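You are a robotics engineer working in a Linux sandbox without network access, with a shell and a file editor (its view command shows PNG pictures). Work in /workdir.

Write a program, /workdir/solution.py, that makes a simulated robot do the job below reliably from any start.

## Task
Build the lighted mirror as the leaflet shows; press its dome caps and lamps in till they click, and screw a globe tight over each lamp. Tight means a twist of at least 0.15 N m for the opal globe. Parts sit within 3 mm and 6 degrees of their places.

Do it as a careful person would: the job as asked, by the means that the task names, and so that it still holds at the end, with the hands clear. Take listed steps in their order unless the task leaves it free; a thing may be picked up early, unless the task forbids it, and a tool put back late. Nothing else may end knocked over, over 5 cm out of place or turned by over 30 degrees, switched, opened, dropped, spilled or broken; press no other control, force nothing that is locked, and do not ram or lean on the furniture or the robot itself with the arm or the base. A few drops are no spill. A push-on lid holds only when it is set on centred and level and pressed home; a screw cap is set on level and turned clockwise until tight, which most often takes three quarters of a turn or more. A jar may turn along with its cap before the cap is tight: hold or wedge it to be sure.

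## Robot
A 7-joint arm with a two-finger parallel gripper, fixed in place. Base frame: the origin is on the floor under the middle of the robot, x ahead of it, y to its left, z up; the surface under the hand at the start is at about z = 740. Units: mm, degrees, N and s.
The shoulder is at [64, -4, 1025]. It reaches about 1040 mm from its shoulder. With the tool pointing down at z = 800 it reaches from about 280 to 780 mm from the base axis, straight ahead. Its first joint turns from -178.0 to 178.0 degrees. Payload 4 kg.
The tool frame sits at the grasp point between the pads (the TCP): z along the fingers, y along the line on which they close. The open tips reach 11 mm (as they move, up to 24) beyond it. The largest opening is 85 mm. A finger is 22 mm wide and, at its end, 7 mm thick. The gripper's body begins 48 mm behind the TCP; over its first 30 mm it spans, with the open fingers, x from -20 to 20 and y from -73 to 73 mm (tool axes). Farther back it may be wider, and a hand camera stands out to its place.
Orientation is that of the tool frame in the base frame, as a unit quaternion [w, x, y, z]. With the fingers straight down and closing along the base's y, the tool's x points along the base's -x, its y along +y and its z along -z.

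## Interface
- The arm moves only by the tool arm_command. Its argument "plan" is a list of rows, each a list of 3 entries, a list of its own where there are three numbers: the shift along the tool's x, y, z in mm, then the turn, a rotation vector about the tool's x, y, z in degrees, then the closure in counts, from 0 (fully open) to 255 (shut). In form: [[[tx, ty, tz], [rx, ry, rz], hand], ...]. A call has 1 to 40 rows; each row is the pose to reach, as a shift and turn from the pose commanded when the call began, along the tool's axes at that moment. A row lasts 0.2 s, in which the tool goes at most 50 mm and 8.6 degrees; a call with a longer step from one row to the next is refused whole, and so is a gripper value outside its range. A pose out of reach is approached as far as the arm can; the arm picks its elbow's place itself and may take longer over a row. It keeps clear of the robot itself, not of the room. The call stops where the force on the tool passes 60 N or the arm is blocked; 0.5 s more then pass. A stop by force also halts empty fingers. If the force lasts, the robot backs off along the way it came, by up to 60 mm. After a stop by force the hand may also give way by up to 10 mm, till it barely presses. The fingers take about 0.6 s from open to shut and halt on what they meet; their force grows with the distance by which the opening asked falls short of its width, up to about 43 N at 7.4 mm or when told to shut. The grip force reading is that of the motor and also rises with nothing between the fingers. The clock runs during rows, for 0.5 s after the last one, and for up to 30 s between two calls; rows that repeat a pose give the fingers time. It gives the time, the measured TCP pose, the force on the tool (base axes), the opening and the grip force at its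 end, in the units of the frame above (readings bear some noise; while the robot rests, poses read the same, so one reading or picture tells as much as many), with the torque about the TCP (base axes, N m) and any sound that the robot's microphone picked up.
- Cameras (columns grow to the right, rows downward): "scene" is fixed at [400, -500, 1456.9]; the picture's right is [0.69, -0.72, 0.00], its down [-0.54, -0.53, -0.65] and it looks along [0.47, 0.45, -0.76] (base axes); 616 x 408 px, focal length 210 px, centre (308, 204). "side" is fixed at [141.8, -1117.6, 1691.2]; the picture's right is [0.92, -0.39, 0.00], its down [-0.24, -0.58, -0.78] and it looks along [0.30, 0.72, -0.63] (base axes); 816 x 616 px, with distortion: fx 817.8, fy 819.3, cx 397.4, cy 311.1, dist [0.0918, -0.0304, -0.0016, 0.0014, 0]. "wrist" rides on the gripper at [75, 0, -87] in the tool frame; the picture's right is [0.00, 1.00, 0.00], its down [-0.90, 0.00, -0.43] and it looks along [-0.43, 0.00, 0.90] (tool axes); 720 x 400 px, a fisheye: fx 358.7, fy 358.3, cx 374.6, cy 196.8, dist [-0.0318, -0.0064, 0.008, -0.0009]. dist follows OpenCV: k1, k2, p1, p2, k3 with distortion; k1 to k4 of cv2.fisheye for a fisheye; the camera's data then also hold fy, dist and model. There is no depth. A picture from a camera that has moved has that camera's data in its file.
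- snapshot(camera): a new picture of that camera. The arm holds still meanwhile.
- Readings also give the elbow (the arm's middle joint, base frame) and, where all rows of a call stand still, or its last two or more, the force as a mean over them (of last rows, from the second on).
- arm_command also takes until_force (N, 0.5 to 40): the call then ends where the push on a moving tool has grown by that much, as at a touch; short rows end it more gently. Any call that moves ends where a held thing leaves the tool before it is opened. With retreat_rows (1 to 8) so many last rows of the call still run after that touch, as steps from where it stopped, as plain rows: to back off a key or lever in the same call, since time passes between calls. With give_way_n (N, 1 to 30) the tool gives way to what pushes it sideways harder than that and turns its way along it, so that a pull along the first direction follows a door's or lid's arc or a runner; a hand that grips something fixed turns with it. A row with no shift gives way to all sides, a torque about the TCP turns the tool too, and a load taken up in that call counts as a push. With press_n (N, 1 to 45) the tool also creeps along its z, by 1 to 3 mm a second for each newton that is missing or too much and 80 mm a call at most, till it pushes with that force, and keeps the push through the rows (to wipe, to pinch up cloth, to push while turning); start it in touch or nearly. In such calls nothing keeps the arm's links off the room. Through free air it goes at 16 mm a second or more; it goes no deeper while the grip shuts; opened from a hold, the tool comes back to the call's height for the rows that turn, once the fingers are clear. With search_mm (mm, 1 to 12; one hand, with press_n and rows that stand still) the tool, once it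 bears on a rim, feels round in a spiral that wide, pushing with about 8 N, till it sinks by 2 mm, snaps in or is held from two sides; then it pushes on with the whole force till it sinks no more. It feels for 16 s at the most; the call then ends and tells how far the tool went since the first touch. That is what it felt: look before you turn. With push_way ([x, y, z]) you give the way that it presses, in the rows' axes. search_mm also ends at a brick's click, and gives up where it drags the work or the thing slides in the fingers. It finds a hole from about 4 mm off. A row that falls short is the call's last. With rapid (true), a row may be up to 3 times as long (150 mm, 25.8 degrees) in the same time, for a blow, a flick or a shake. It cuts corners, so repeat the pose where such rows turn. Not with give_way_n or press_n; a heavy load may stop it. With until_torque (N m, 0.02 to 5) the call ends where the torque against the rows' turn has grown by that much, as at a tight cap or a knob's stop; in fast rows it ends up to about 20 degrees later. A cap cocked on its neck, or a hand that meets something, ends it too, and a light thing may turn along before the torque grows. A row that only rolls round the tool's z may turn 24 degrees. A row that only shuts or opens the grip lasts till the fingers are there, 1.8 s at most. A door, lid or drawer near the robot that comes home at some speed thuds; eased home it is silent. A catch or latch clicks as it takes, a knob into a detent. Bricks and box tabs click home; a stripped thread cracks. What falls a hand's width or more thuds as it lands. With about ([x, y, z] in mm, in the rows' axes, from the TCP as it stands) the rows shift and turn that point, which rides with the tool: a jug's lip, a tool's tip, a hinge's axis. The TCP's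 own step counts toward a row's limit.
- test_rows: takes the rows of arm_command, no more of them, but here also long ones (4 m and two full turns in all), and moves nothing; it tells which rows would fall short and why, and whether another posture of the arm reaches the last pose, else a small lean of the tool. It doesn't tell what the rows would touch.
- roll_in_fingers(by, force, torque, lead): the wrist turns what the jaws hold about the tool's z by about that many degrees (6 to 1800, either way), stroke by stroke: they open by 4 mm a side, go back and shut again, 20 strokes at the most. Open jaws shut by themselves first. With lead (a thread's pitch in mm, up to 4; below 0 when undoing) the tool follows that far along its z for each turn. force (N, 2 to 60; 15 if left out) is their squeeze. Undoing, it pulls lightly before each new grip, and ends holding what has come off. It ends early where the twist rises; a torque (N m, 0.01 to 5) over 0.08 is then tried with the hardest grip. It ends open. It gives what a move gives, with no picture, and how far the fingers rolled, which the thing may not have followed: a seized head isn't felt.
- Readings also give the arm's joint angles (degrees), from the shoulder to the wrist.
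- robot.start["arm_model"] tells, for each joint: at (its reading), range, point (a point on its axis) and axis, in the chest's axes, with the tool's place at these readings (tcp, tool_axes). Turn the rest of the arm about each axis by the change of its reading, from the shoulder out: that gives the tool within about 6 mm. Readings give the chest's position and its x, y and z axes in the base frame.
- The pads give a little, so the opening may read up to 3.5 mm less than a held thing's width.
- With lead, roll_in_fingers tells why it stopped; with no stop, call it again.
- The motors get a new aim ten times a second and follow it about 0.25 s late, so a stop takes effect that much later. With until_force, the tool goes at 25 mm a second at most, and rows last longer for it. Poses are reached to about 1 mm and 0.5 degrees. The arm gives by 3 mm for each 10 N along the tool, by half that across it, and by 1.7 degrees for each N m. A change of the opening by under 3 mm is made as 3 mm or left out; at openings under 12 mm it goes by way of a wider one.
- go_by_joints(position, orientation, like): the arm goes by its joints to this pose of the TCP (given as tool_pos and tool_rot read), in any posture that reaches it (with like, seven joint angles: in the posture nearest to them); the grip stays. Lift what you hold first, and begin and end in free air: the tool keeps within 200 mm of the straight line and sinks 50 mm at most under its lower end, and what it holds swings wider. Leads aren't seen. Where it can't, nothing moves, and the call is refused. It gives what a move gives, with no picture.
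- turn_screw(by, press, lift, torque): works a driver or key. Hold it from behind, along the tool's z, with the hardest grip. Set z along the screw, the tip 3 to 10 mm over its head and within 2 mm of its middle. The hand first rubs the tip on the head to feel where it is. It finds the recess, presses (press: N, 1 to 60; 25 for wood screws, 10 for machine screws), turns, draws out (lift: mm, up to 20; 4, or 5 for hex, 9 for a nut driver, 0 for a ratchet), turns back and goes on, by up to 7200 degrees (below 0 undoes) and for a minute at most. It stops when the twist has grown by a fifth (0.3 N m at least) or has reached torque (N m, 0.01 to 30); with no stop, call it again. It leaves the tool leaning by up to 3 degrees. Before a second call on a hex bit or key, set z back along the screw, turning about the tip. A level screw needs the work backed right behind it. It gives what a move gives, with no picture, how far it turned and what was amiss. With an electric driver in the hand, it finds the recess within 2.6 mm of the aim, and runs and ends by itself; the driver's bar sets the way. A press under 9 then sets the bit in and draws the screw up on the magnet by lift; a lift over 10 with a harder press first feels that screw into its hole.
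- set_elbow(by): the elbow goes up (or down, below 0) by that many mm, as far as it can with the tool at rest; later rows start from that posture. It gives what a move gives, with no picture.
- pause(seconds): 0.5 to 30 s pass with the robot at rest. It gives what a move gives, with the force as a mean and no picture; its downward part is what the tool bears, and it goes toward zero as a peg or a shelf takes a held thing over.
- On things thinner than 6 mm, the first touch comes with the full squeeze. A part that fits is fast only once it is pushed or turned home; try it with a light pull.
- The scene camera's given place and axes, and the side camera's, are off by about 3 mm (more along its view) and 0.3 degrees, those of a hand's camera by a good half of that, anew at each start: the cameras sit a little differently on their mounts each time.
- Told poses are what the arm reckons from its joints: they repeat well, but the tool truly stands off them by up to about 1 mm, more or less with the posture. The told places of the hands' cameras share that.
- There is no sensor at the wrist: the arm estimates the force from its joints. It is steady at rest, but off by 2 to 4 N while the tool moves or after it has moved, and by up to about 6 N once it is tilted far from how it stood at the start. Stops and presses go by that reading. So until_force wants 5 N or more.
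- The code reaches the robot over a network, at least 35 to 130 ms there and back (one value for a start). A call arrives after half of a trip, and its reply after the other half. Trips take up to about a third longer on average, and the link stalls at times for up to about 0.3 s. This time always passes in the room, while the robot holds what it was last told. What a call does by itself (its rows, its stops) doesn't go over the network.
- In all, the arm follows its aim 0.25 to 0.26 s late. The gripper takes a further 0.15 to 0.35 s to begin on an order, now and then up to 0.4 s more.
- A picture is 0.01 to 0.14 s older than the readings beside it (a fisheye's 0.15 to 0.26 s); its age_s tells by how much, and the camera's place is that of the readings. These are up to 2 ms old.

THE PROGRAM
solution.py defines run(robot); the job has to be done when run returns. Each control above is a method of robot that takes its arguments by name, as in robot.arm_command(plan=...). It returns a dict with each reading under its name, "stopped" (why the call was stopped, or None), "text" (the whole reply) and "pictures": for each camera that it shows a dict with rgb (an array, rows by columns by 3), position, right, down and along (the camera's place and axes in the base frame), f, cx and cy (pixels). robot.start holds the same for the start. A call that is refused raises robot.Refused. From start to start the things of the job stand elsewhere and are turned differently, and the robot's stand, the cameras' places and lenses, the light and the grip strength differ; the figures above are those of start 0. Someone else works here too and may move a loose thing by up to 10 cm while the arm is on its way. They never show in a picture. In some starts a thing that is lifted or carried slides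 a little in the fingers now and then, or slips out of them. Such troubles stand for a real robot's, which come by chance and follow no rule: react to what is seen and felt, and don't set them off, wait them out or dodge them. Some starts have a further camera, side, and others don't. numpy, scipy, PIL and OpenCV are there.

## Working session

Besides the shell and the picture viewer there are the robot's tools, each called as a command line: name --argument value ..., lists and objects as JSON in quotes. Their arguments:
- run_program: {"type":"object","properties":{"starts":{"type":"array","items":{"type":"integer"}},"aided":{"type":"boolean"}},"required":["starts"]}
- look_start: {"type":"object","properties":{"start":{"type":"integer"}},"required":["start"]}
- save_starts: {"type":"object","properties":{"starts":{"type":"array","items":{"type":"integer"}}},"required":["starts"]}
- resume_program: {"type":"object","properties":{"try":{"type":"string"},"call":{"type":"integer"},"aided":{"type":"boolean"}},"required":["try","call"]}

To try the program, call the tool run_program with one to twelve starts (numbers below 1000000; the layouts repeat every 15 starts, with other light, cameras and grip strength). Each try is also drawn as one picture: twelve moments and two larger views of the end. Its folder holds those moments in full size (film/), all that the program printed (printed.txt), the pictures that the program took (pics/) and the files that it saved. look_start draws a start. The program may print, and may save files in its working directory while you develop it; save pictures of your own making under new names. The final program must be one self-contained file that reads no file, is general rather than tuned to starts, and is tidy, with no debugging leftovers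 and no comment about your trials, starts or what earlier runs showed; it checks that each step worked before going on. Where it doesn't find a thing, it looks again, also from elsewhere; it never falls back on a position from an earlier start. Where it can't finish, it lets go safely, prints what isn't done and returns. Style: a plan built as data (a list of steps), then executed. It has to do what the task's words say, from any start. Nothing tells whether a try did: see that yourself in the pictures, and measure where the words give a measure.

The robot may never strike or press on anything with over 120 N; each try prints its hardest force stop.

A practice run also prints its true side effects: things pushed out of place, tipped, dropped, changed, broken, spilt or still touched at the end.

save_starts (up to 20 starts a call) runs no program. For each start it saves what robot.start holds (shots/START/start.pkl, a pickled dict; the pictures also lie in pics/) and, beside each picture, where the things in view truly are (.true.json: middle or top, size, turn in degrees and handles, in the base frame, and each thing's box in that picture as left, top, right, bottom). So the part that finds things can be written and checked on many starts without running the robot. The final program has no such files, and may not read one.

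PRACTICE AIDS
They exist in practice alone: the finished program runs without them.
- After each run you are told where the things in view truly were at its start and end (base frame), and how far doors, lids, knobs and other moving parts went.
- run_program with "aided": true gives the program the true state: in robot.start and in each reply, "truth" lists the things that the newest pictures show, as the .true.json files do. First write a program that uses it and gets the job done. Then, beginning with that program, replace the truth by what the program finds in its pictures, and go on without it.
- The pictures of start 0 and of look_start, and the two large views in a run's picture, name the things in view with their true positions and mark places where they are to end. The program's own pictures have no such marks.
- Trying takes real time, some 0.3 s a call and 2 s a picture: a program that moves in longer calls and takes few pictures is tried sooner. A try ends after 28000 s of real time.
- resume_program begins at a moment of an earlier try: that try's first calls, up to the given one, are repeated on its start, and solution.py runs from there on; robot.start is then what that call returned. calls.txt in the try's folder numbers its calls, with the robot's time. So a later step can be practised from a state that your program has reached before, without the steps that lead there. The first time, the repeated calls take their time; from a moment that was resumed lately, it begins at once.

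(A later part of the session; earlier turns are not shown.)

run_program --starts '[209,224,239,254,215,216,217,218,219,220]' --aided true

```text
start 209: the program ran to its end; ended at 1685 s after 902 calls; force stops 0; side effects: none; picture: runs/026_start209/film.png
truly, at the start (base frame, mm): mirror frame middle [597.0, -103.0, 757.0], turned -93.0 degrees; mirror pane middle [595.0, -370.0, 767.0], turned -90.0 degrees; dome cap middle [403.0, -548.0, 747.0], turned -164.0 degrees; dome cap middle [307.0, -416.0, 747.0], turned -89.0 degrees; dome cap middle [533.0, -507.0, 755.0], turned 15.0 degrees; dome cap middle [851.0, -434.0, 747.0], turned -13.0 degrees; capsule lamp middle [492.0, 323.0, 747.0], turned 100.0 degrees; capsule lamp middle [609.0, 367.0, 747.0], turned 47.0 degrees; capsule lamp middle [611.0, 318.0, 747.0], turned -163.0 degrees; capsule lamp middle [454.0, 335.0, 747.0], turned -166.0 degrees; capsule lamp middle [553.0, 345.0, 747.0], turned 119.0 degrees; capsule lamp middle [662.0, 244.0, 755.0], turned 33.0 degrees; opal globe middle [605.0, 264.0, 771.0], turned -90.0 degrees; opal globe middle [605.0, 190.0, 771.0], turned -90.0 degrees; opal globe middle [838.0, 98.0, 761.0], turned 26.0 degrees; opal globe middle [849.0, 165.0, 763.0], turned -30.0 degrees
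truly, at the end (base frame, mm): mirror frame middle [596.0, -102.0, 757.0], turned -93.0 degrees; mirror pane middle [596.0, -103.0, 773.0], turned -93.0 degrees; dome cap middle [672.0, -167.0, 773.0], turned -151.0 degrees; dome cap middle [679.0, -47.0, 773.0], turned -91.0 degrees; dome cap middle [519.0, -38.0, 773.0], turned 102.0 degrees; dome cap middle [512.0, -158.0, 773.0], turned -30.0 degrees; capsule lamp middle [520.0, 16.0, 782.0], turned -95.0 degrees; capsule lamp middle [671.0, -221.0, 782.0], turned 85.0 degrees; capsule lamp middle [508.0, -212.0, 782.0], turned 85.0 degrees; capsule lamp middle [684.0, 7.0, 782.0], turned -93.0 degrees; capsule lamp middle [589.0, -216.0, 782.0], turned -94.0 degrees; capsule lamp middle [602.0, 11.0, 782.0], turned -95.0 degrees; opal globe middle [671.0, -221.0, 789.0], turned -28.0 degrees; opal globe middle [589.0, -216.0, 789.0], turned 3.0 degrees; opal globe middle [520.0, 16.0, 789.0], turned 79.0 degrees; opal globe middle [508.0, -212.0, 789.0], turned 168.0 degrees
Trouble: the capsule lamp did not click.
The mirror is built.

start 224: the program ran to its end; ended at 1641 s after 896 calls; force stops 0; side effects: none; picture: runs/026_start224/film.png
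truly, at the start (base frame, mm): mirror frame middle [597.0, -103.0, 757.0], turned -93.0 degrees; mirror pane middle [595.0, -370.0, 767.0], turned -90.0 degrees; dome cap middle [403.0, -548.0, 747.0], turned -164.0 degrees; dome cap middle [307.0, -416.0, 747.0], turned -89.0 degrees; dome cap middle [533.0, -507.0, 755.0], turned 15.0 degrees; dome cap middle [851.0, -434.0, 747.0], turned -13.0 degrees; capsule lamp middle [492.0, 323.0, 747.0], turned 100.0 degrees; capsule lamp middle [609.0, 367.0, 747.0], turned 47.0 degrees; capsule lamp middle [611.0, 318.0, 747.0], turned -163.0 degrees; capsule lamp middle [454.0, 335.0, 747.0], turned -166.0 degrees; capsule lamp middle [553.0, 345.0, 747.0], turned 119.0 degrees; capsule lamp middle [662.0, 244.0, 755.0], turned 33.0 degrees; opal globe middle [605.0, 264.0, 771.0], turned -90.0 degrees; opal globe middle [605.0, 190.0, 771.0], turned -90.0 degrees; opal globe middle [838.0, 98.0, 761.0], turned 26.0 degrees; opal globe middle [849.0, 165.0, 763.0], turned -30.0 degrees
truly, at the end (base frame, mm): mirror frame middle [596.0, -102.0, 757.0], turned -93.0 degrees; mirror pane middle [596.0, -102.0, 773.0], turned -93.0 degrees; dome cap middle [672.0, -167.0, 773.0], turned -17.0 degrees; dome cap middle [680.0, -47.0, 773.0], turned 58.0 degrees; dome cap middle [520.0, -37.0, 773.0], turned 101.0 degrees; dome cap middle [513.0, -157.0, 773.0], turned -31.0 degrees; capsule lamp middle [521.0, 17.0, 782.0], turned -93.0 degrees; capsule lamp middle [671.0, -221.0, 782.0], turned 87.0 degrees; capsule lamp middle [508.0, -211.0, 782.0], turned 87.0 degrees; capsule lamp middle [603.0, 12.0, 782.0], turned -94.0 degrees; capsule lamp middle [685.0, 7.0, 782.0], turned -93.0 degrees; capsule lamp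 middle [589.0, -216.0, 782.0], turned 87.0 degrees; opal globe middle [671.0, -221.0, 789.0], turned -29.0 degrees; opal globe middle [685.0, 7.0, 789.0], turned 31.0 degrees; opal globe middle [521.0, 17.0, 789.0], turned 8.0 degrees; opal globe middle [603.0, 12.0, 789.0], turned 165.0 degrees
Trouble: the capsule lamp is not where it was.
The mirror is built.

start 239: the program ran to its end; ended at 1780 s after 963 calls; force stops 0; side effects: none; picture: runs/026_start239/film.png
truly, at the start (base frame, mm): mirror frame middle [597.0, -103.0, 757.0], turned -93.0 degrees; mirror pane middle [595.0, -370.0, 767.0], turned -90.0 degrees; dome cap middle [403.0, -548.0, 747.0], turned -164.0 degrees; dome cap middle [307.0, -416.0, 747.0], turned -89.0 degrees; dome cap middle [533.0, -507.0, 755.0], turned 15.0 degrees; dome cap middle [851.0, -434.0, 747.0], turned -13.0 degrees; capsule lamp middle [492.0, 323.0, 747.0], turned 100.0 degrees; capsule lamp middle [609.0, 367.0, 747.0], turned 47.0 degrees; capsule lamp middle [611.0, 318.0, 747.0], turned -163.0 degrees; capsule lamp middle [454.0, 335.0, 747.0], turned -166.0 degrees; capsule lamp middle [553.0, 345.0, 747.0], turned 119.0 degrees; capsule lamp middle [662.0, 244.0, 755.0], turned 33.0 degrees; opal globe middle [605.0, 264.0, 771.0], turned -90.0 degrees; opal globe middle [605.0, 190.0, 771.0], turned -90.0 degrees; opal globe middle [838.0, 98.0, 761.0], turned 26.0 degrees; opal globe middle [849.0, 165.0, 763.0], turned -30.0 degrees
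truly, at the end (base frame, mm): mirror frame middle [596.0, -103.0, 757.0], turned -93.0 degrees; mirror pane middle [596.0, -103.0, 773.0], turned -93.0 degrees; dome cap middle [513.0, -159.0, 773.0], turned -77.0 degrees; dome cap middle [679.0, -48.0, 773.0], turned -72.0 degrees; dome cap middle [673.0, -168.0, 773.0], turned 41.0 degrees; dome cap middle [519.0, -39.0, 773.0], turned 134.0 degrees; capsule lamp middle [520.0, 15.0, 782.0], turned -93.0 degrees; capsule lamp middle [590.0, -217.0, 782.0], turned 87.0 degrees; capsule lamp middle [508.0, -213.0, 782.0], turned 88.0 degrees; capsule lamp middle [684.0, 6.0, 782.0], turned -93.0 degrees; capsule lamp middle [672.0, -222.0, 782.0], turned 87.0 degrees; capsule lamp middle [602.0, 10.0, 782.0], turned -92.0 degrees; opal globe middle [672.0, -222.0, 789.0], turned -27.0 degrees; opal globe middle [590.0, -217.0, 789.0], turned 3.0 degrees; opal globe middle [520.0, 15.0, 789.0], turned 59.0 degrees; opal globe middle [508.0, -213.0, 789.0], turned 169.0 degrees
Trouble: the hand has slid off the place.
Trouble: the globe does not go over the lamp.
The mirror is built.

start 254: the program ran to its end; ended at 1660 s after 911 calls; force stops 0; side effects: none; picture: runs/026_start254/film.png
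truly, at the start (base frame, mm): mirror frame middle [597.0, -103.0, 757.0], turned -93.0 degrees; mirror pane middle [595.0, -370.0, 767.0], turned -90.0 degrees; dome cap middle [403.0, -548.0, 747.0], turned -164.0 degrees; dome cap middle [307.0, -416.0, 747.0], turned -89.0 degrees; dome cap middle [533.0, -507.0, 755.0], turned 15.0 degrees; dome cap middle [851.0, -434.0, 747.0], turned -13.0 degrees; capsule lamp middle [492.0, 323.0, 747.0], turned 100.0 degrees; capsule lamp middle [609.0, 367.0, 747.0], turned 47.0 degrees; capsule lamp middle [611.0, 318.0, 747.0], turned -163.0 degrees; capsule lamp middle [454.0, 335.0, 747.0], turned -166.0 degrees; capsule lamp middle [553.0, 345.0, 747.0], turned 119.0 degrees; capsule lamp middle [662.0, 244.0, 755.0], turned 33.0 degrees; opal globe middle [605.0, 264.0, 771.0], turned -90.0 degrees; opal globe middle [605.0, 190.0, 771.0], turned -90.0 degrees; opal globe middle [838.0, 99.0, 761.0], turned 27.0 degrees; opal globe middle [849.0, 165.0, 763.0], turned -30.0 degrees
truly, at the end (base frame, mm): mirror frame middle [595.0, -101.0, 757.0], turned -94.0 degrees; mirror pane middle [594.0, -101.0, 773.0], turned -94.0 degrees; dome cap middle [670.0, -167.0, 773.0], turned -18.0 degrees; dome cap middle [678.0, -47.0, 773.0], turned -92.0 degrees; dome cap middle [519.0, -36.0, 773.0], turned 101.0 degrees; dome cap middle [511.0, -156.0, 773.0], turned -32.0 degrees; capsule lamp middle [520.0, 18.0, 782.0], turned -94.0 degrees; capsule lamp middle [684.0, 7.0, 782.0], turned -94.0 degrees; capsule lamp middle [505.0, -210.0, 782.0], turned 88.0 degrees; capsule lamp middle [587.0, -215.0, 782.0], turned -92.0 degrees; capsule lamp middle [669.0, -221.0, 782.0], turned -94.0 degrees; capsule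 lamp middle [602.0, 12.0, 782.0], turned 87.0 degrees; opal globe middle [602.0, 12.0, 789.0], turned 30.0 degrees; opal globe middle [669.0, -221.0, 789.0], turned -32.0 degrees; opal globe middle [520.0, 18.0, 789.0], turned 149.0 degrees; opal globe middle [505.0, -210.0, 789.0], turned 136.0 degrees
Trouble: the globe does not go over the lamp.
The mirror is built.

start 215: the program ran to its end; ended at 1621 s after 892 calls; force stops 0; side effects: none; picture: runs/026_start215/film.png
truly, at the start (base frame, mm): mirror frame middle [433.0, -444.0, 757.0], turned -134.0 degrees; mirror pane middle [230.0, -612.0, 767.0], turned -135.0 degrees; dome cap middle [120.0, -495.0, 747.0], turned 119.0 degrees; dome cap middle [346.0, -757.0, 747.0], turned 107.0 degrees; dome cap middle [67.0, -675.0, 747.0], turned 2.0 degrees; dome cap middle [-19.0, -594.0, 747.0], turned 109.0 degrees; capsule lamp middle [490.0, -179.0, 751.0], turned 109.0 degrees; capsule lamp middle [780.0, -312.0, 747.0], turned 153.0 degrees; capsule lamp middle [655.0, -330.0, 755.0], turned -20.0 degrees; capsule lamp middle [523.0, -138.0, 747.0], turned 64.0 degrees; capsule lamp middle [484.0, -274.0, 747.0], turned -136.0 degrees; capsule lamp middle [594.0, -53.0, 747.0], turned 92.0 degrees; opal globe middle [685.0, -170.0, 771.0], turned -135.0 degrees; opal globe middle [633.0, -223.0, 771.0], turned -135.0 degrees; opal globe middle [596.0, -299.0, 771.0], turned -64.0 degrees; opal globe middle [866.0, -118.0, 761.0], turned -73.0 degrees
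truly, at the end (base frame, mm): mirror frame middle [433.0, -443.0, 757.0], turned -133.0 degrees; mirror pane middle [433.0, -443.0, 773.0], turned -133.0 degrees; dome cap middle [450.0, -541.0, 773.0], turned -164.0 degrees; dome cap middle [333.0, -432.0, 773.0], turned 88.0 degrees; dome cap middle [416.0, -344.0, 773.0], turned -131.0 degrees; dome cap middle [532.0, -454.0, 773.0], turned 141.0 degrees; capsule lamp middle [355.0, -526.0, 782.0], turned 47.0 degrees; capsule lamp middle [571.0, -416.0, 782.0], turned -132.0 degrees; capsule lamp middle [511.0, -360.0, 782.0], turned -134.0 degrees; capsule lamp middle [295.0, -470.0, 782.0], turned 46.0 degrees; capsule lamp middle [451.0, -304.0, 782.0], turned 47.0 degrees; capsule lamp middle [414.0, -582.0, 782.0], turned 46.0 degrees; opal globe middle [571.0, -416.0, 789.0], turned -62.0 degrees; opal globe middle [414.0, -582.0, 789.0], turned -84.0 degrees; opal globe middle [355.0, -526.0, 789.0], turned 118.0 degrees; opal globe middle [511.0, -360.0, 789.0], turned -2.0 degrees
Trouble: the arm stopped in row 11: the held thing left the tool; the commanded pose is now the measured one.
Trouble: what the hand held has slipped out.
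The mirror is built.

start 216: the program ran to its end; ended at 1333 s after 710 calls; force stops 0; side effects: none; picture: runs/026_start216/film.png
truly, at the start (base frame, mm): mirror frame middle [595.0, -60.0, 757.0], turned -92.0 degrees; mirror pane middle [595.0, -320.0, 767.0], turned -90.0 degrees; dome cap middle [438.0, -353.0, 747.0], turned 148.0 degrees; dome cap middle [612.0, -423.0, 755.0], turned -104.0 degrees; dome cap middle [547.0, -490.0, 747.0], turned 116.0 degrees; dome cap middle [711.0, -494.0, 747.0], turned 74.0 degrees; capsule lamp middle [442.0, 284.0, 747.0], turned -5.0 degrees; capsule lamp middle [538.0, 115.0, 751.0], turned -90.0 degrees; capsule lamp middle [537.0, 389.0, 747.0], turned 7.0 degrees; capsule lamp middle [463.0, 155.0, 747.0], turned -50.0 degrees; capsule lamp middle [692.0, 373.0, 747.0], turned -133.0 degrees; capsule lamp middle [501.0, 302.0, 755.0], turned 5.0 degrees; opal globe middle [605.0, 314.0, 771.0], turned -90.0 degrees; opal globe middle [605.0, 240.0, 771.0], turned -90.0 degrees; opal globe middle [375.0, 79.0, 763.0], turned 59.0 degrees; opal globe middle [595.0, 432.0, 763.0], turned 101.0 degrees
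truly, at the end (base frame, mm): mirror frame middle [594.0, -60.0, 757.0], turned -92.0 degrees; mirror pane middle [595.0, -60.0, 773.0], turned -92.0 degrees; dome cap middle [676.0, -3.0, 773.0], turned 146.0 degrees; dome cap middle [671.0, -123.0, 773.0], turned -17.0 degrees; dome cap middle [516.0, 3.0, 773.0], turned -110.0 degrees; dome cap middle [512.0, -117.0, 773.0], turned 162.0 degrees; capsule lamp middle [589.0, -174.0, 782.0], turned 87.0 degrees; capsule lamp middle [598.0, 54.0, 782.0], turned -90.0 degrees; capsule lamp middle [671.0, -177.0, 782.0], turned 88.0 degrees; capsule lamp middle [680.0, 51.0, 782.0], turned -92.0 degrees; capsule lamp middle [508.0, -171.0, 782.0], turned 89.0 degrees; capsule lamp middle [516.0, 57.0, 782.0], turned -92.0 degrees; opal globe middle [680.0, 51.0, 789.0], turned 33.0 degrees; opal globe middle [671.0, -177.0, 789.0], turned -28.0 degrees; opal globe middle [508.0, -171.0, 789.0], turned -86.0 degrees; opal globe middle [598.0, 54.0, 789.0], turned 72.0 degrees
The mirror is built.

start 217: the program ran to its end; ended at 1752 s after 1002 calls; force stops 0; side effects: none; picture: runs/026_start217/film.png
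truly, at the start (base frame, mm): mirror frame middle [569.0, -104.0, 757.0], turned -90.0 degrees; mirror pane middle [609.0, -372.0, 767.0], turned -89.0 degrees; dome cap middle [467.0, -372.0, 747.0], turned 13.0 degrees; dome cap middle [612.0, -475.0, 755.0], turned 128.0 degrees; dome cap middle [443.0, -564.0, 747.0], turned -26.0 degrees; dome cap middle [738.0, -450.0, 747.0], turned 159.0 degrees; capsule lamp middle [691.0, 220.0, 755.0], turned 180.0 degrees; capsule lamp middle [443.0, 183.0, 747.0], turned -129.0 degrees; capsule lamp middle [755.0, 233.0, 747.0], turned -97.0 degrees; capsule lamp middle [501.0, 341.0, 747.0], turned 46.0 degrees; capsule lamp middle [756.0, 164.0, 747.0], turned 151.0 degrees; capsule lamp middle [653.0, 209.0, 755.0], turned 22.0 degrees; opal globe middle [605.0, 264.0, 771.0], turned -90.0 degrees; opal globe middle [605.0, 190.0, 771.0], turned -90.0 degrees; opal globe middle [347.0, 156.0, 763.0], turned 77.0 degrees; opal globe middle [699.0, 296.0, 771.0], turned -173.0 degrees
truly, at the end (base frame, mm): mirror frame middle [569.0, -103.0, 757.0], turned -91.0 degrees; mirror pane middle [569.0, -103.0, 773.0], turned -90.0 degrees; dome cap middle [489.0, -162.0, 773.0], turned -86.0 degrees; dome cap middle [650.0, -44.0, 773.0], turned -144.0 degrees; dome cap middle [490.0, -42.0, 773.0], turned -83.0 degrees; dome cap middle [649.0, -164.0, 773.0], turned 66.0 degrees; capsule lamp middle [568.0, -217.0, 782.0], turned 89.0 degrees; capsule lamp middle [653.0, 10.0, 782.0], turned -92.0 degrees; capsule lamp middle [650.0, -218.0, 782.0], turned -90.0 degrees; capsule lamp middle [489.0, 12.0, 782.0], turned 89.0 degrees; capsule lamp middle [571.0, 11.0, 782.0], turned -87.0 degrees; capsule lamp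 middle [486.0, -216.0, 782.0], turned -93.0 degrees; opal globe middle [650.0, -218.0, 789.0], turned -27.0 degrees; opal globe middle [568.0, -217.0, 789.0], turned 4.0 degrees; opal globe middle [486.0, -216.0, 789.0], turned -121.0 degrees; opal globe middle [489.0, 12.0, 789.0], turned -63.0 degrees
Trouble: the arm stopped in row 9: the held thing left the tool; the commanded pose is now the measured one.
Trouble: the arm stopped in row 15: the held thing left the tool; the commanded pose is now the measured one.
The mirror is built.

start 218: the program ran to its end; ended at 1435 s after 804 calls; force stops 0; side effects: none; picture: runs/026_start218/film.png
truly, at the start (base frame, mm): mirror frame middle [600.0, 45.0, 757.0], turned -90.0 degrees; mirror pane middle [596.0, -225.0, 767.0], turned -90.0 degrees; dome cap middle [403.0, -234.0, 747.0], turned 171.0 degrees; dome cap middle [421.0, -118.0, 747.0], turned 40.0 degrees; dome cap middle [502.0, -352.0, 755.0], turned 108.0 degrees; dome cap middle [394.0, -395.0, 747.0], turned -156.0 degrees; capsule lamp middle [473.0, 240.0, 747.0], turned 69.0 degrees; capsule lamp middle [615.0, 524.0, 747.0], turned -179.0 degrees; capsule lamp middle [676.0, 236.0, 755.0], turned 118.0 degrees; capsule lamp middle [466.0, 287.0, 747.0], turned 134.0 degrees; capsule lamp middle [488.0, 386.0, 755.0], turned -47.0 degrees; capsule lamp middle [433.0, 452.0, 747.0], turned 69.0 degrees; opal globe middle [605.0, 414.0, 771.0], turned -90.0 degrees; opal globe middle [605.0, 340.0, 771.0], turned -90.0 degrees; opal globe middle [708.0, 329.0, 771.0], turned -7.0 degrees; opal globe middle [774.0, 409.0, 763.0], turned -136.0 degrees
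truly, at the end (base frame, mm): mirror frame middle [600.0, 45.0, 757.0], turned -90.0 degrees; mirror pane middle [601.0, 45.0, 773.0], turned -90.0 degrees; dome cap middle [520.0, 105.0, 773.0], turned -99.0 degrees; dome cap middle [520.0, -15.0, 773.0], turned 130.0 degrees; dome cap middle [680.0, -15.0, 773.0], turned 108.0 degrees; dome cap middle [680.0, 105.0, 773.0], turned 7.0 degrees; capsule lamp middle [519.0, 159.0, 782.0], turned 89.0 degrees; capsule lamp middle [600.0, -69.0, 782.0], turned -90.0 degrees; capsule lamp middle [683.0, 159.0, 782.0], turned -90.0 degrees; capsule lamp middle [601.0, 159.0, 782.0], turned -90.0 degrees; capsule lamp middle [518.0, -69.0, 782.0], turned 90.0 degrees; capsule lamp middle [682.0, -69.0, 782.0], turned -90.0 degrees; opal globe middle [600.0, -69.0, 789.0], turned -25.0 degrees; opal globe middle [683.0, 159.0, 789.0], turned 7.0 degrees; opal globe middle [518.0, -69.0, 789.0], turned 102.0 degrees; opal globe middle [519.0, 159.0, 789.0], turned -70.0 degrees
Trouble: what the hand held has slipped out.
The mirror is built.

start 219: the program ran to its end; ended at 1611 s after 912 calls; force stops 0; side effects: none; picture: runs/026_start219/film.png
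truly, at the start (base frame, mm): mirror frame middle [600.0, 45.0, 757.0], turned -90.0 degrees; mirror pane middle [606.0, -250.0, 767.0], turned -90.0 degrees; dome cap middle [423.0, -92.0, 747.0], turned 117.0 degrees; dome cap middle [470.0, -420.0, 747.0], turned -106.0 degrees; dome cap middle [412.0, -356.0, 747.0], turned 97.0 degrees; dome cap middle [390.0, -137.0, 747.0], turned 170.0 degrees; capsule lamp middle [588.0, 291.0, 755.0], turned 104.0 degrees; capsule lamp middle [547.0, 366.0, 755.0], turned -89.0 degrees; capsule lamp middle [507.0, 229.0, 755.0], turned 73.0 degrees; capsule lamp middle [455.0, 71.0, 747.0], turned -100.0 degrees; capsule lamp middle [461.0, 393.0, 747.0], turned 95.0 degrees; capsule lamp middle [777.0, 374.0, 747.0], turned -85.0 degrees; opal globe middle [605.0, 414.0, 771.0], turned -90.0 degrees; opal globe middle [605.0, 340.0, 771.0], turned -90.0 degrees; opal globe middle [332.0, 408.0, 763.0], turned 55.0 degrees; opal globe middle [719.0, 512.0, 763.0], turned 111.0 degrees
truly, at the end (base frame, mm): mirror frame middle [600.0, 45.0, 757.0], turned -90.0 degrees; mirror pane middle [600.0, 46.0, 773.0], turned -90.0 degrees; dome cap middle [520.0, 105.0, 773.0], turned -152.0 degrees; dome cap middle [680.0, 106.0, 773.0], turned -16.0 degrees; dome cap middle [680.0, -14.0, 773.0], turned 99.0 degrees; dome cap middle [520.0, -15.0, 773.0], turned -100.0 degrees; capsule lamp middle [601.0, -69.0, 782.0], turned 91.0 degrees; capsule lamp middle [681.0, 160.0, 782.0], turned -89.0 degrees; capsule lamp middle [599.0, 159.0, 782.0], turned -90.0 degrees; capsule lamp middle [519.0, -69.0, 782.0], turned 90.0 degrees; capsule lamp middle [683.0, -68.0, 782.0], turned -89.0 degrees; capsule lamp middle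 [517.0, 159.0, 782.0], turned -87.0 degrees; opal globe middle [519.0, -69.0, 789.0], turned -150.0 degrees; opal globe middle [601.0, -69.0, 789.0], turned -13.0 degrees; opal globe middle [683.0, -68.0, 789.0], turned 166.0 degrees; opal globe middle [517.0, 159.0, 789.0], turned -171.0 degrees
Trouble: the fingers met something beside the capsule lamp.
The mirror is built.

start 220: the program ran to its end; ended at 1689 s after 921 calls; force stops 0; side effects: none; picture: runs/026_start220/film.png
truly, at the start (base frame, mm): mirror frame middle [600.0, -5.0, 757.0], turned -90.0 degrees; mirror pane middle [595.0, -270.0, 767.0], turned -90.0 degrees; dome cap middle [806.0, -308.0, 747.0], turned -100.0 degrees; dome cap middle [450.0, -472.0, 747.0], turned 51.0 degrees; dome cap middle [426.0, -143.0, 747.0], turned -32.0 degrees; dome cap middle [458.0, -423.0, 747.0], turned -159.0 degrees; capsule lamp middle [553.0, 279.0, 755.0], turned -22.0 degrees; capsule lamp middle [588.0, 267.0, 755.0], turned -93.0 degrees; capsule lamp middle [445.0, 395.0, 747.0], turned 45.0 degrees; capsule lamp middle [457.0, 368.0, 747.0], turned -22.0 degrees; capsule lamp middle [458.0, 58.0, 747.0], turned 83.0 degrees; capsule lamp middle [463.0, 289.0, 747.0], turned 97.0 degrees; opal globe middle [605.0, 364.0, 771.0], turned -90.0 degrees; opal globe middle [605.0, 290.0, 771.0], turned -90.0 degrees; opal globe middle [870.0, 221.0, 763.0], turned 142.0 degrees; opal globe middle [837.0, 362.0, 763.0], turned -116.0 degrees
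truly, at the end (base frame, mm): mirror frame middle [598.0, -4.0, 757.0], turned -91.0 degrees; mirror pane middle [599.0, -5.0, 773.0], turned -91.0 degrees; dome cap middle [517.0, -64.0, 773.0], turned -146.0 degrees; dome cap middle [677.0, -65.0, 773.0], turned 52.0 degrees; dome cap middle [519.0, 56.0, 773.0], turned 57.0 degrees; dome cap middle [679.0, 55.0, 773.0], turned -146.0 degrees; capsule lamp middle [515.0, -118.0, 782.0], turned 93.0 degrees; capsule lamp middle [599.0, 110.0, 782.0], turned -91.0 degrees; capsule lamp middle [679.0, -119.0, 782.0], turned 90.0 degrees; capsule lamp middle [597.0, -118.0, 782.0], turned -92.0 degrees; capsule lamp middle [517.0, 110.0, 782.0], turned -92.0 degrees; capsule lamp middle [681.0, 109.0, 782.0], turned -92.0 degrees; opal globe middle [679.0, -119.0, 789.0], turned 20.0 degrees; opal globe middle [681.0, 109.0, 789.0], turned 3.0 degrees; opal globe middle [517.0, 110.0, 789.0], turned -125.0 degrees; opal globe middle [515.0, -118.0, 789.0], turned 48.0 degrees
Trouble: the capsule lamp did not click.
The mirror is built.
```

```bash
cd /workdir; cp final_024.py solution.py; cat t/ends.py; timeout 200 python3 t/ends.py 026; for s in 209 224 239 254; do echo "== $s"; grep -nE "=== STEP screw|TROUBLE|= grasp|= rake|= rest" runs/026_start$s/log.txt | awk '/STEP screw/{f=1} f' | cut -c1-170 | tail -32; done
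```

```text
import cv2,glob,sys,numpy as np,re
ds=sorted(glob.glob('runs/%s_start*'%sys.argv[1])); tiles=[]
for d in ds:
    im=cv2.imread(d+'/film.png'); t=im[620:980,640:1280]; t=cv2.resize(t,(533,300)); cv2.putText(t,d[-8:],(5,20),0,.7,(0,255,0),2); tiles.append(t)
while len(tiles)%3: tiles.append(tiles[0]*0)
cv2.imwrite('v/ends.png',np.vstack([np.hstack(tiles[i:i+3]) for i in range(0,len(tiles),3)]))
tiles=[]
for d in ds:
    im=cv2.imread(sorted(glob.glob(d+'/film/*'))[-1]); h,w=im.shape[:2]
    k=im.astype(float)+4; r=k[...,2]/k[...,1]; b=k[...,0]/k[...,1]
    m=((r>1.15)&(b>0.9)&(k[...,1]>50)).astype(np.uint8); m=cv2.GaussianBlur(m.astype(np.float32),(0,0),20); y,x=np.unravel_index(m.argmax(),m.shape)
    x=int(np.clip(x,100,w-100)); y=int(np.clip(y,80,h-80))
    t=cv2.resize(im[y-80:y+80,x-100:x+100],None,fx=2,fy=2,interpolation=cv2.INTER_CUBIC); cv2.putText(t,d[-8:],(5,20),0,.7,(0,255,0),2); tiles.append(t)
while len(tiles)%4: tiles.append(tiles[0]*0)
cv2.imwrite('v/ends2.png',np.vstack([np.hstack(tiles[i:i+4]) for i in range(0,len(tiles),4)]))
== 209
638:=== STEP screw_on opal globe call 502
645:= grasp 0.00 at [-11.3 368.2  41.4] head 33 pitch 0 open 61 hold [-0.   -0.    8.86] alpha -0.0 skew 0.0 roll -30.0 True
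705:=== STEP screw_on opal globe call 555
711:= grasp 0.00 at [ -6.4 294.1  41.4] head 2 pitch 0 open 61 hold [0.   0.   8.86] alpha 0.0 skew 0.0 roll 0.0 True
771:=== STEP screw_on opal globe call 607
777:= grasp 0.01 at [-256.1  322.4   33.4] head 2 pitch 0 open 61 hold [0.   0.   8.86] alpha 0.0 skew 0.0 roll 0.0 True
835:=== STEP screw_on opal globe call 659
843:= grasp 3.80 at [231.8 287.5  28.9] head -42 pitch 59 open 60 hold [0.   0.   8.88] alpha 60.0 skew 0.0 roll 45.0 False
856:= rest 2.89 at [-161.3 -242.9   29.1] head 62 pitch 59
871:= grasp 0.00 at [-155.9 -235.7   33.4] head 2 pitch 0 open 61 hold [0.   0.   8.86] alpha 0.0 skew 0.0 roll 0.0 True
937:=== STEP screw_on opal globe call 742
943:= grasp 0.03 at [ 76.3 273.6  41.4] head 2 pitch 0 open 61 hold [0.   0.   8.86] alpha 0.0 skew 0.0 roll 0.0 True
1005:=== STEP screw_on opal globe call 796
1014:= grasp 16.07 at [224.3 224.5  32.4] head -69 pitch 44 open 57 hold [ 0.    2.05 14.22] alpha 26.8 skew 41.8 roll 67.5 False
1026:= rest 2.85 at [-206.3 -273.7   36.6] head 3 pitch 45
1040:= grasp 3.04 at [-215.1 -272.3   30.7] head -129 pitch -7 open 60 hold [-0.    0.    8.88] alpha 56.8 skew -0.0 roll 5.2 False
1052:= rest 2.45 at [-159.8 -244.    28.9] head 63 pitch 56
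1068:= grasp 0.00 at [-155.6 -236.3   33.4] head 3 pitch 0 open 61 hold [0.   0.   8.86] alpha 0.0 skew 0.0 roll 0.0 True
== 224
633:=== STEP screw_on opal globe call 503
640:= grasp 0.00 at [-16.3 367.4  41.4] head 34 pitch 0 open 61 hold [-0.   -0.    8.86] alpha -0.0 skew 0.0 roll -30.0 True
700:=== STEP screw_on opal globe call 556
706:= grasp 0.00 at [-11.9 291.7  41.4] head 4 pitch 0 open 61 hold [0.   0.   8.86] alpha 0.0 skew 0.0 roll 0.0 True
766:=== STEP screw_on opal globe call 608
772:= grasp 0.03 at [ 70.6 273.3  41.4] head 3 pitch 0 open 61 hold [0.   0.   8.86] alpha 0.0 skew 0.0 roll 0.0 True
830:=== STEP screw_on opal globe call 660
836:= grasp 3.78 at [230.1 287.5  28.9] head -41 pitch 59 open 60 hold [-0.    0.    8.88] alpha 60.0 skew 0.0 roll 45.0 False
848:= rest 5.75 at [-203.3 -283.9   28.8] head 33 pitch 59
863:= grasp 0.00 at [-196.1 -280.1   33.4] head 3 pitch 0 open 61 hold [0.   0.   8.86] alpha 0.0 skew 0.0 roll 0.0 True
929:=== STEP screw_on opal globe call 738
935:= grasp 0.02 at [-261.6  314.6   33.4] head 3 pitch 0 open 61 hold [0.   0.   8.86] alpha 0.0 skew 0.0 roll 0.0 True
999:=== STEP screw_on opal globe call 793
1008:= grasp 15.88 at [223.8 216.6  35.7] head -81 pitch 14 open 64 hold [-0.    1.78 14.31] alpha 8.9 skew 38.9 roll 82.8 False
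1020:= rest 1.64 at [-162.9 -235.2   40. ] head 3 pitch 14
1033:= grasp 3.00 at [-158.8 -244.6   32.6] head -82 pitch 0 open 60 hold [ 0.   -0.    8.87] alpha 57.6 skew -0.0 roll -16.1 False
1045:= rest 2.47 at [-162.5 -245.6   29.2] head 63 pitch 57
1059:= grasp 0.00 at [-165.5 -239.7   33.4] head 3 pitch 0 open 61 hold [0.   0.   8.86] alpha 0.0 skew 0.0 roll 0.0 True
== 239
634:=== STEP screw_on opal globe call 500
640:= grasp 0.00 at [-11.8 366.4  41.4] head 33 pitch 0 open 61 hold [-0.    0.    8.86] alpha -0.0 skew 0.0 roll -30.0 True
700:=== STEP screw_on opal globe call 552
706:= grasp 0.00 at [ -7.8 291.5  41.4] head 3 pitch 0 open 61 hold [0.   0.   8.86] alpha 0.0 skew 0.0 roll 0.0 True
766:=== STEP screw_on opal globe call 604
772:= grasp 0.02 at [-258.4  318.5   33.4] head -72 pitch 0 open 60 hold [0.   0.   8.88] alpha 0.0 skew 0.0 roll 75.0 True
831:=== STEP screw_on opal globe call 657
837:= grasp 0.03 at [ 72.8 272.5  41.4] head 3 pitch 0 open 61 hold [0.   0.   8.86] alpha 0.0 skew 0.0 roll 0.0 True
901:=== STEP screw_on opal globe call 712
907:= grasp 3.76 at [230.  285.9  28.9] head -41 pitch 59 open 60 hold [-0.    0.    8.88] alpha 60.0 skew 0.0 roll 45.0 False
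920:= rest 2.89 at [-158.9 -248.1   28.9] head 63 pitch 59
936:= grasp 0.00 at [-155.7 -241.2   33.4] head 3 pitch 0 open 61 hold [0.   0.   8.86] alpha 0.0 skew 0.0 roll 0.0 True
1002:=== STEP screw_on opal globe call 793
1008:= grasp 15.97 at [226.  221.7  32. ] head -70 pitch 44 open 65 hold [-0.    2.19 14.18] alpha 26.0 skew 43.3 roll 67.2 False
1021:= rest 2.90 at [-205.3 -277.    35.4] head 2 pitch 44
1037:= grasp 0.00 at [-214.4 -274.    33.4] head 2 pitch 0 open 61 hold [0.   0.   8.86] alpha 0.0 skew 0.0 roll 0.0 True
1057:!!! TROUBLE the globe does not go over the lamp
1059:= rest 1.39 at [-195.4 -241.1   33.3] head 3 pitch 0
1100:= grasp 3.04 at [-190.2 -250.    30.8] head -126 pitch -7 open 60 hold [0.   0.   8.87] alpha 56.4 skew 0.0 roll 4.0 False
1112:= rest 2.43 at [-157.8 -246.4   29.4] head 63 pitch 56
1127:= grasp 0.00 at [-156.3 -241.6   33.4] head 3 pitch 0 open 61 hold [0.   0.   8.86] alpha 0.0 skew 0.0 roll 0.0 True
== 254
565:=== STEP screw_on opal globe call 431
571:= grasp 0.00 at [ -9.7 293.2  41.4] head 34 pitch 0 open 60 hold [ 0.   -0.    8.86] alpha -0.0 skew 0.0 roll -30.0 True
634:=== STEP screw_on opal globe call 485
640:= grasp 0.01 at [-263.8  312.3   33.4] head 4 pitch 0 open 61 hold [0.   0.   8.86] alpha 0.0 skew 0.0 roll 0.0 True
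698:=== STEP screw_on opal globe call 537
704:= grasp 0.03 at [ 71.6 272.7  41.4] head 3 pitch 0 open 61 hold [0.   0.   8.86] alpha 0.0 skew 0.0 roll 0.0 True
766:=== STEP screw_on opal globe call 591
772:= grasp 0.00 at [-12.7 365.2  41.4] head 3 pitch 0 open 60 hold [0.   0.   8.86] alpha 0.0 skew 0.0 roll 0.0 True
838:=== STEP screw_on opal globe call 646
844:= grasp 3.79 at [230.  286.9  28.9] head -41 pitch 59 open 60 hold [-0.    0.    8.88] alpha 60.0 skew 0.0 roll 45.0 False
856:= rest 5.75 at [-202.4 -284.5   29. ] head 33 pitch 59
871:= grasp 0.00 at [-197.7 -280.8   33.4] head 3 pitch 0 open 61 hold [0.   0.   8.86] alpha 0.0 skew 0.0 roll 0.0 True
937:=== STEP screw_on opal globe call 724
943:= grasp 16.14 at [223.5 225.9  32.1] head -69 pitch 44 open 57 hold [-0.    2.15 14.19] alpha 26.2 skew 42.9 roll 67.2 False
956:= rest 2.91 at [-204.4 -277.3   36. ] head 3 pitch 45
972:= grasp 0.00 at [-212.9 -274.4   33.4] head 3 pitch 0 open 61 hold [0.   0.   8.86] alpha 0.0 skew 0.0 roll 0.0 True
992:!!! TROUBLE the globe does not go over the lamp
994:= rest 1.42 at [-195.7 -241.4   33.4] head 3 pitch 0
1032:= grasp 6.11 at [-238.3 -259.8   29.7] head -87 pitch -22 open 60 hold [ 0.   -0.    8.87] alpha 126.0 skew -0.0 roll 6.9 False
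1044:= rest 5.57 at [-160.6 -250.7   25.6] head 64 pitch 59
1058:= grasp 3.04 at [-162.1 -241.5   30.7] head 73 pitch -7 open 60 hold [ 0.   -0.    8.88] alpha 56.6 skew 0.0 roll 4.7 False
1070:= rest 2.45 at [-159.3 -248.2   28.8] head 64 pitch 56
1082:= grasp 0.00 at [-155.6 -242.7   33.4] head 4 pitch 0 open 61 hold [0.   0.   8.86] alpha 0.0 skew 0.0 roll 0.0 True
```

View /workdir/v/ends2.png

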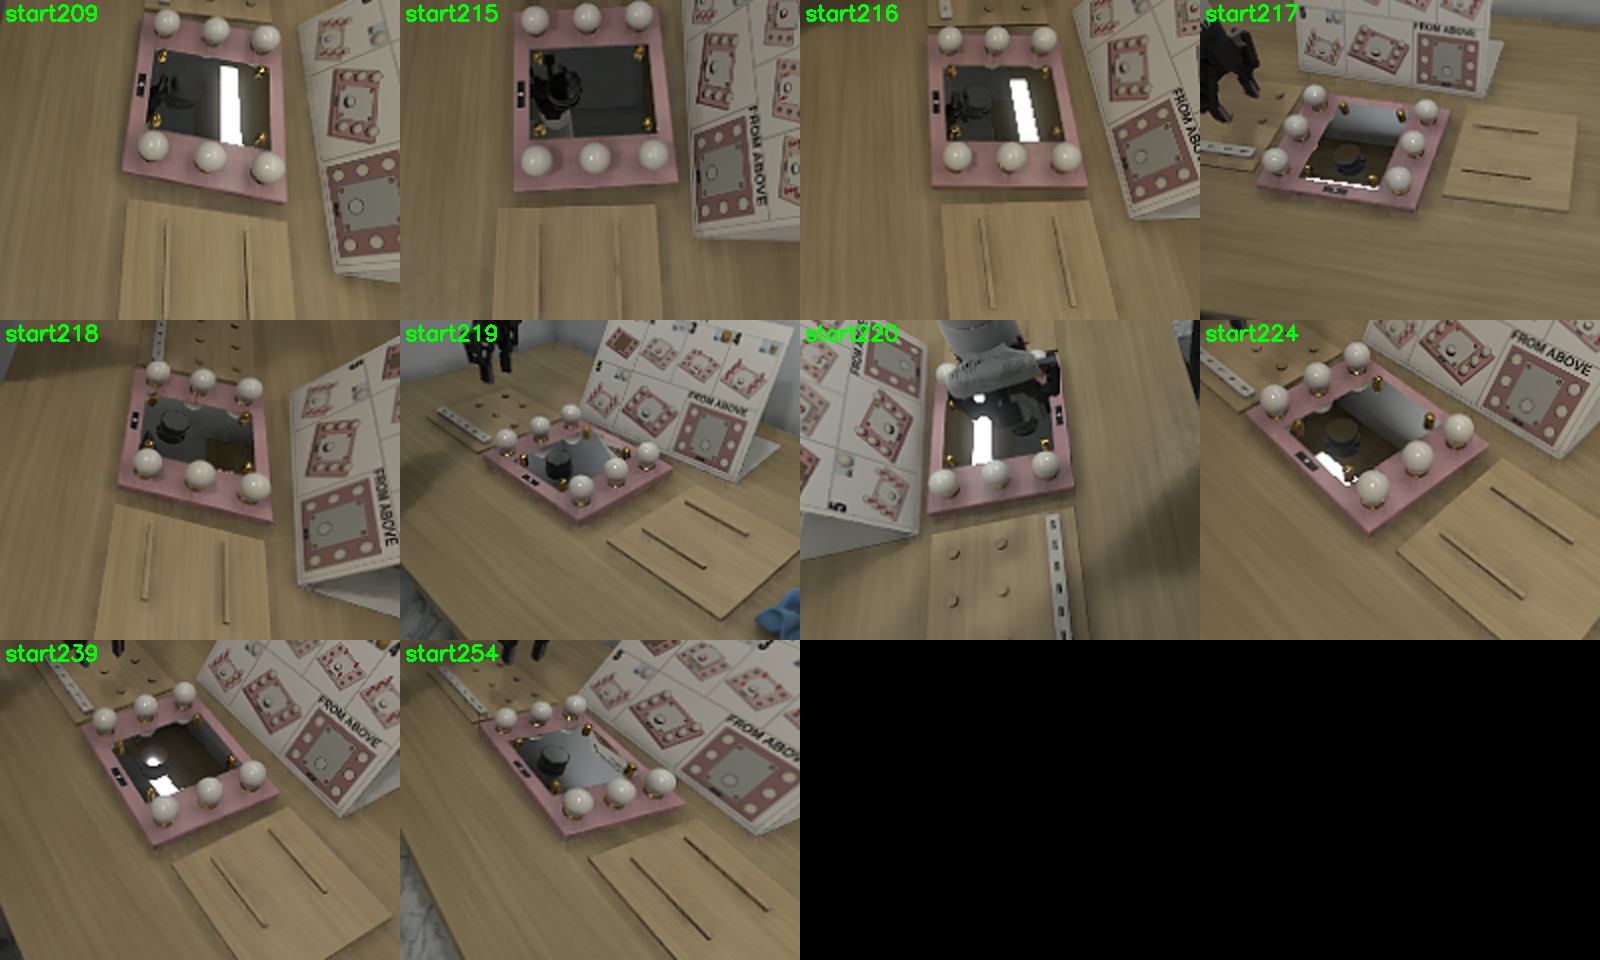

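```bash
cd /workdir && sed -n 1002,1062p runs/026_start239/log.txt | cut -c1-210
```

```text
=== STEP screw_on opal globe call 793
#795 arm_ 18  t 1487.0 r2387 [769.7, 178.6, 828.9] F [0.4, 0.1, 1.7] Tz -0.13 w 85.2 j [22, 51, 12, 77, -11, 23, -2]
#796 snap part globe 834 97 763
#798 arm_ 9  t 1489.7 r2391 [751.1, 97.2, 812.3] F [0.1, 1.2, 2.9] Tz -0.16 w 85.2 j [50, 65, 52, 85, -20, 19, -47]
#799 snap part globe 834 97 763
= inspected opal globe [230.  212.1  22.2] tilt 63.2 like 1.00 dTRUE [-1.7 -0.1  1.2] tilt 67 yaw 26.0
= grasp 15.97 at [226.  221.7  32. ] head -70 pitch 44 open 65 hold [-0.    2.19 14.18] alpha 26.0 skew 43.3 roll 67.2 False
#800 set_ 0 {'by': 300} t 1498.4 r2404 [751.2, 97.1, 812.3] F [1.9, 1.0, 1.2] Tz -0.28 w 85.2 j [32, 55, 16, 84, 59, 28, -108] out of reach, approached as far as the arm can: row 1
#802 arm_ 10  t 1501.2 r2407 [809.4, 146.3, 811.2] F [0.7, 0.2, 1.7] Tz -0.21 w 65.2 j [32, 80, 16, 26, 35, 75, -120]
#803 snap hover
= refine opal globe [230.5 212.9  22.2] tilt 63.2 like 0.99 dTRUE [-1.2  0.8  1.2] tilt 67 yaw 26.0 moved [0.5 0.9 0. ]
#804 arm_ 3  t 1502.6 r2410 [816.9, 136.2, 798.8] F [0.9, 0.4, 1.9] Tz -0.23 w 65.2 j [31, 82, 16, 23, 35, 76, -119]
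#805 arm_ 15 {'until_force': 7.0} t 1506.2 r2414 [833.9, 108.2, 771.7] F [-0.1, 0.5, 0.9] Tz 0.06 w 65.2 j [28, 86, 16, 20, 35, 74, -118]
= lowered -0.3 [ 0.7 -0.5]
#806 arm_ 1  t 1508.0 r2416 [833.8, 108.7, 773.2] F [0.8, 1.6, 3.6] Tz -0.09 w 45.5 j [28, 85, 16, 21, 35, 73, -118]
#807 arm_ 7  t 1510.2 r2419 [809.9, 147.7, 815.5] F [1.1, -0.8, 1.5] Tz -0.21 w 45.2 j [32, 80, 16, 24, 35, 77, -119]
#808 snap held
= truth-hold in tool axes [-0.9 -1.2  3.5] tilt 62 (mine 63.2) yaw 21.0 (mine -0.1)
= held hold [-0.04  2.19 13.41] alpha 26.0 skew 43.3 roll 67.2
= rest 2.90 at [-205.3 -277.    35.4] head 2 pitch 44
#810 arm_ 31  t 1518.2 r2433 [376.3, -367.9, 805.8] F [1.5, 2.1, 2.1] Tz -0.16 w 45.2 j [-112, 64, -58, 118, 45, 8, 37]
#811 arm_ 16 {'until_force': 7.0} t 1521.4 r2438 [376.3, -368.5, 778.6] F [0.1, 1.0, 2.6] Tz -0.23 w 45.2 j [-110, 66, -54, 118, 46, 4, 38] stopped in row 13: TOUCH
= lowered 3.2 [-0.7  0.2]
#812 arm_ 3  t 1522.6 r2440 [376.3, -368.4, 778.6] F [0.2, 1.2, 2.7] Tz -0.24 w 45.2 j [-110, 66, -54, 118, 46, 4, 38]
#813 arm_ 1  t 1523.8 r2441 [377.0, -367.6, 778.4] F [-0.1, 1.5, 2.8] Tz -0.35 w 61.5 j [-110, 66, -54, 118, 46, 4, 38]
#814 arm_ 6  t 1525.6 r2444 [376.9, -368.1, 828.5] F [-0.5, 0.5, 1.7] Tz -0.45 w 61.5 j [-114, 62, -62, 118, 43, 11, 36]
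#815 set_ 0 {'by': 300} t 1530.7 r2448 [376.5, -368.0, 829.0] F [0.7, 1.6, 1.2] Tz -0.22 w 61.5 j [-96, 45, -29, 119, -73, 24, 145] out of reach, approached as far as the arm can: row 1
#817 arm_ 11  t 1533.8 r2451 [307.9, -418.9, 850.3] F [-0.4, 0.1, 0.8] Tz -0.08 w 85.2 j [-34, 41, 42, 96, -32, 55, 38]
#818 snap part globe 386 -370 765
#819 set_ 0 {'by': 300} t 1536.0 r2454 [307.9, -418.5, 849.6] F [-0.1, -0.3, 1.0] Tz -0.1 w 85.2 j [-56, 36, 6, 95, -4, 49, 15] out of reach, approached as far as the arm can: row 1
#821 arm_ 7  t 1538.2 r2456 [443.0, -299.9, 849.7] F [-0.2, -1.5, 0.0] Tz -0.13 w 85.2 j [-34, 36, 6, 95, -5, 49, -6]
#822 snap part globe 386 -370 765
#824 arm_ 5  t 1542.6 r2464 [429.3, -284.5, 843.7] F [0.6, -0.3, 1.0] Tz -0.23 w 85.2 j [-29, 28, 9, 115, -3, 22, -10]
#825 snap part globe 386 -370 765
= inspected opal globe [-214.4 -274.    24.5] tilt 0.0 like 0.86 dTRUE [ 1.1 -0.2  3.5] tilt 66 yaw 130.0
= grasp 0.00 at [-214.4 -274.    33.4] head 2 pitch 0 open 61 hold [0.   0.   8.86] alpha 0.0 skew 0.0 roll 0.0 True
#827 arm_ 9  t 1549.0 r2475 [367.5, -364.9, 823.3] F [-0.8, -0.9, -0.1] Tz -0.11 w 61.2 j [-56, 38, -10, 98, 8, 45, 43]
#828 snap hover
= refine opal globe [-215.9 -273.7   24.5] tilt 0.0 like 0.90 dTRUE [-0.5  0.2  3.5] tilt 66 yaw 130.0 moved [-1.6  0.3  0. ]
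#829 arm_ 3  t 1550.4 r2477 [365.8, -364.3, 808.0] F [0.9, 0.1, 1.7] Tz -0.04 w 61.2 j [-56, 40, -9, 98, 9, 42, 42]
#830 arm_ 13 {'until_force': 7.0} t 1553.6 r2480 [366.9, -364.2, 773.3] F [-0.5, -1.1, 0.9] Tz 0.05 w 61.2 j [-56, 43, -8, 100, 9, 38, 42]
= lowered -0.1 [0.4 0.6]
#831 arm_ 1  t 1554.8 r2482 [366.9, -364.2, 773.3] F [-0.5, -1.2, 0.9] Tz 0.04 w 45.5 j [-56, 43, -8, 100, 9, 38, 42]
#832 arm_ 6  t 1556.6 r2485 [366.5, -365.1, 828.5] F [-1.4, -0.4, 0.9] Tz -0.25 w 45.5 j [-56, 38, -10, 97, 8, 46, 43]
#833 snap held
= truth-hold in tool axes [-0.1  1.9  1.2] tilt 64 (mine 0.1) yaw 128.0 (mine -0.1)
= held hold [-0.38  0.    8.8 ] alpha 0.0 skew 0.0 roll 0.0
#835 arm_ 22  t 1561.9 r2494 [518.9, 16.3, 845.5] F [-0.7, -1.1, 1.4] Tz -0.02 w 45.2 j [-24, 41, -40, 100, 32, 52, 87]
#836 snap held
= truth-hold in tool axes [-0.4  0.8  1.2] tilt 62 (mine 0.2) yaw -118.0 (mine 117.2)
= frame fit 0.90 [ 0.39 -0.63  0.95] [-0.05 -0.06 -0.22] dTRUE [  0.3   0.1 -16. ] tilt 0 yaw -93.0
#837 arm_ 3  t 1563.3 r2498 [519.2, 16.2, 837.7] F [-0.7, 0.0, 1.2] Tz 0.03 w 45.2 j [-23, 41, -40, 100, 33, 51, 86]
= present (-82, 114) at [-81.6 114.1  60.1] head 119 pitch 0
#838 arm_ 16 {'until_force': 7.0} t 1564.7 r2501 [520.1, 16.3, 831.1] F [-0.7, 0.0, 1.0] Tz 0.03 w 45.2 j [-23, 42, -39, 100, 33, 50, 86] stopped in row 4: TOUCH
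= lowered 24.0 [-0.8  0.9]
!!! TROUBLE the globe does not go over the lamp
#839 arm_ 6  t 1566.5 r2504 [519.6, 15.7, 881.1] F [-1.2, -1.1, 1.0] Tz -0.31 w 45.2 j [-25, 38, -42, 97, 29, 57, 89]
= rest 1.39 at [-195.4 -241.1   33.3] head 3 pitch 0
#840 set_ 0 {'by': 300} t 1568.7 r2508 [520.2, 16.0, 881.1] F [-0.2, -0.9, 1.1] Tz -0.15 w 45.2 j [-4, 31, -9, 98, 6, 52, 109] out of reach, approached as far as the arm can: row 1
#842 arm_ 18  t 1573.0 r2515 [387.2, -332.5, 804.1] F [-0.2, -1.0, 0.8] Tz -0.24 w 45.2 j [-31, 40, 22, 102, -20, 42, 63]
#843 arm_ 16 {'until_force': 7.0} t 1576.6 r2521 [387.4, -333.4, 773.5] F [-1.5, 0.0, 2.2] Tz -0.04 w 45.2 j [-33, 43, 20, 102, -22, 38, 64] stopped in row 15: TOUCH
```

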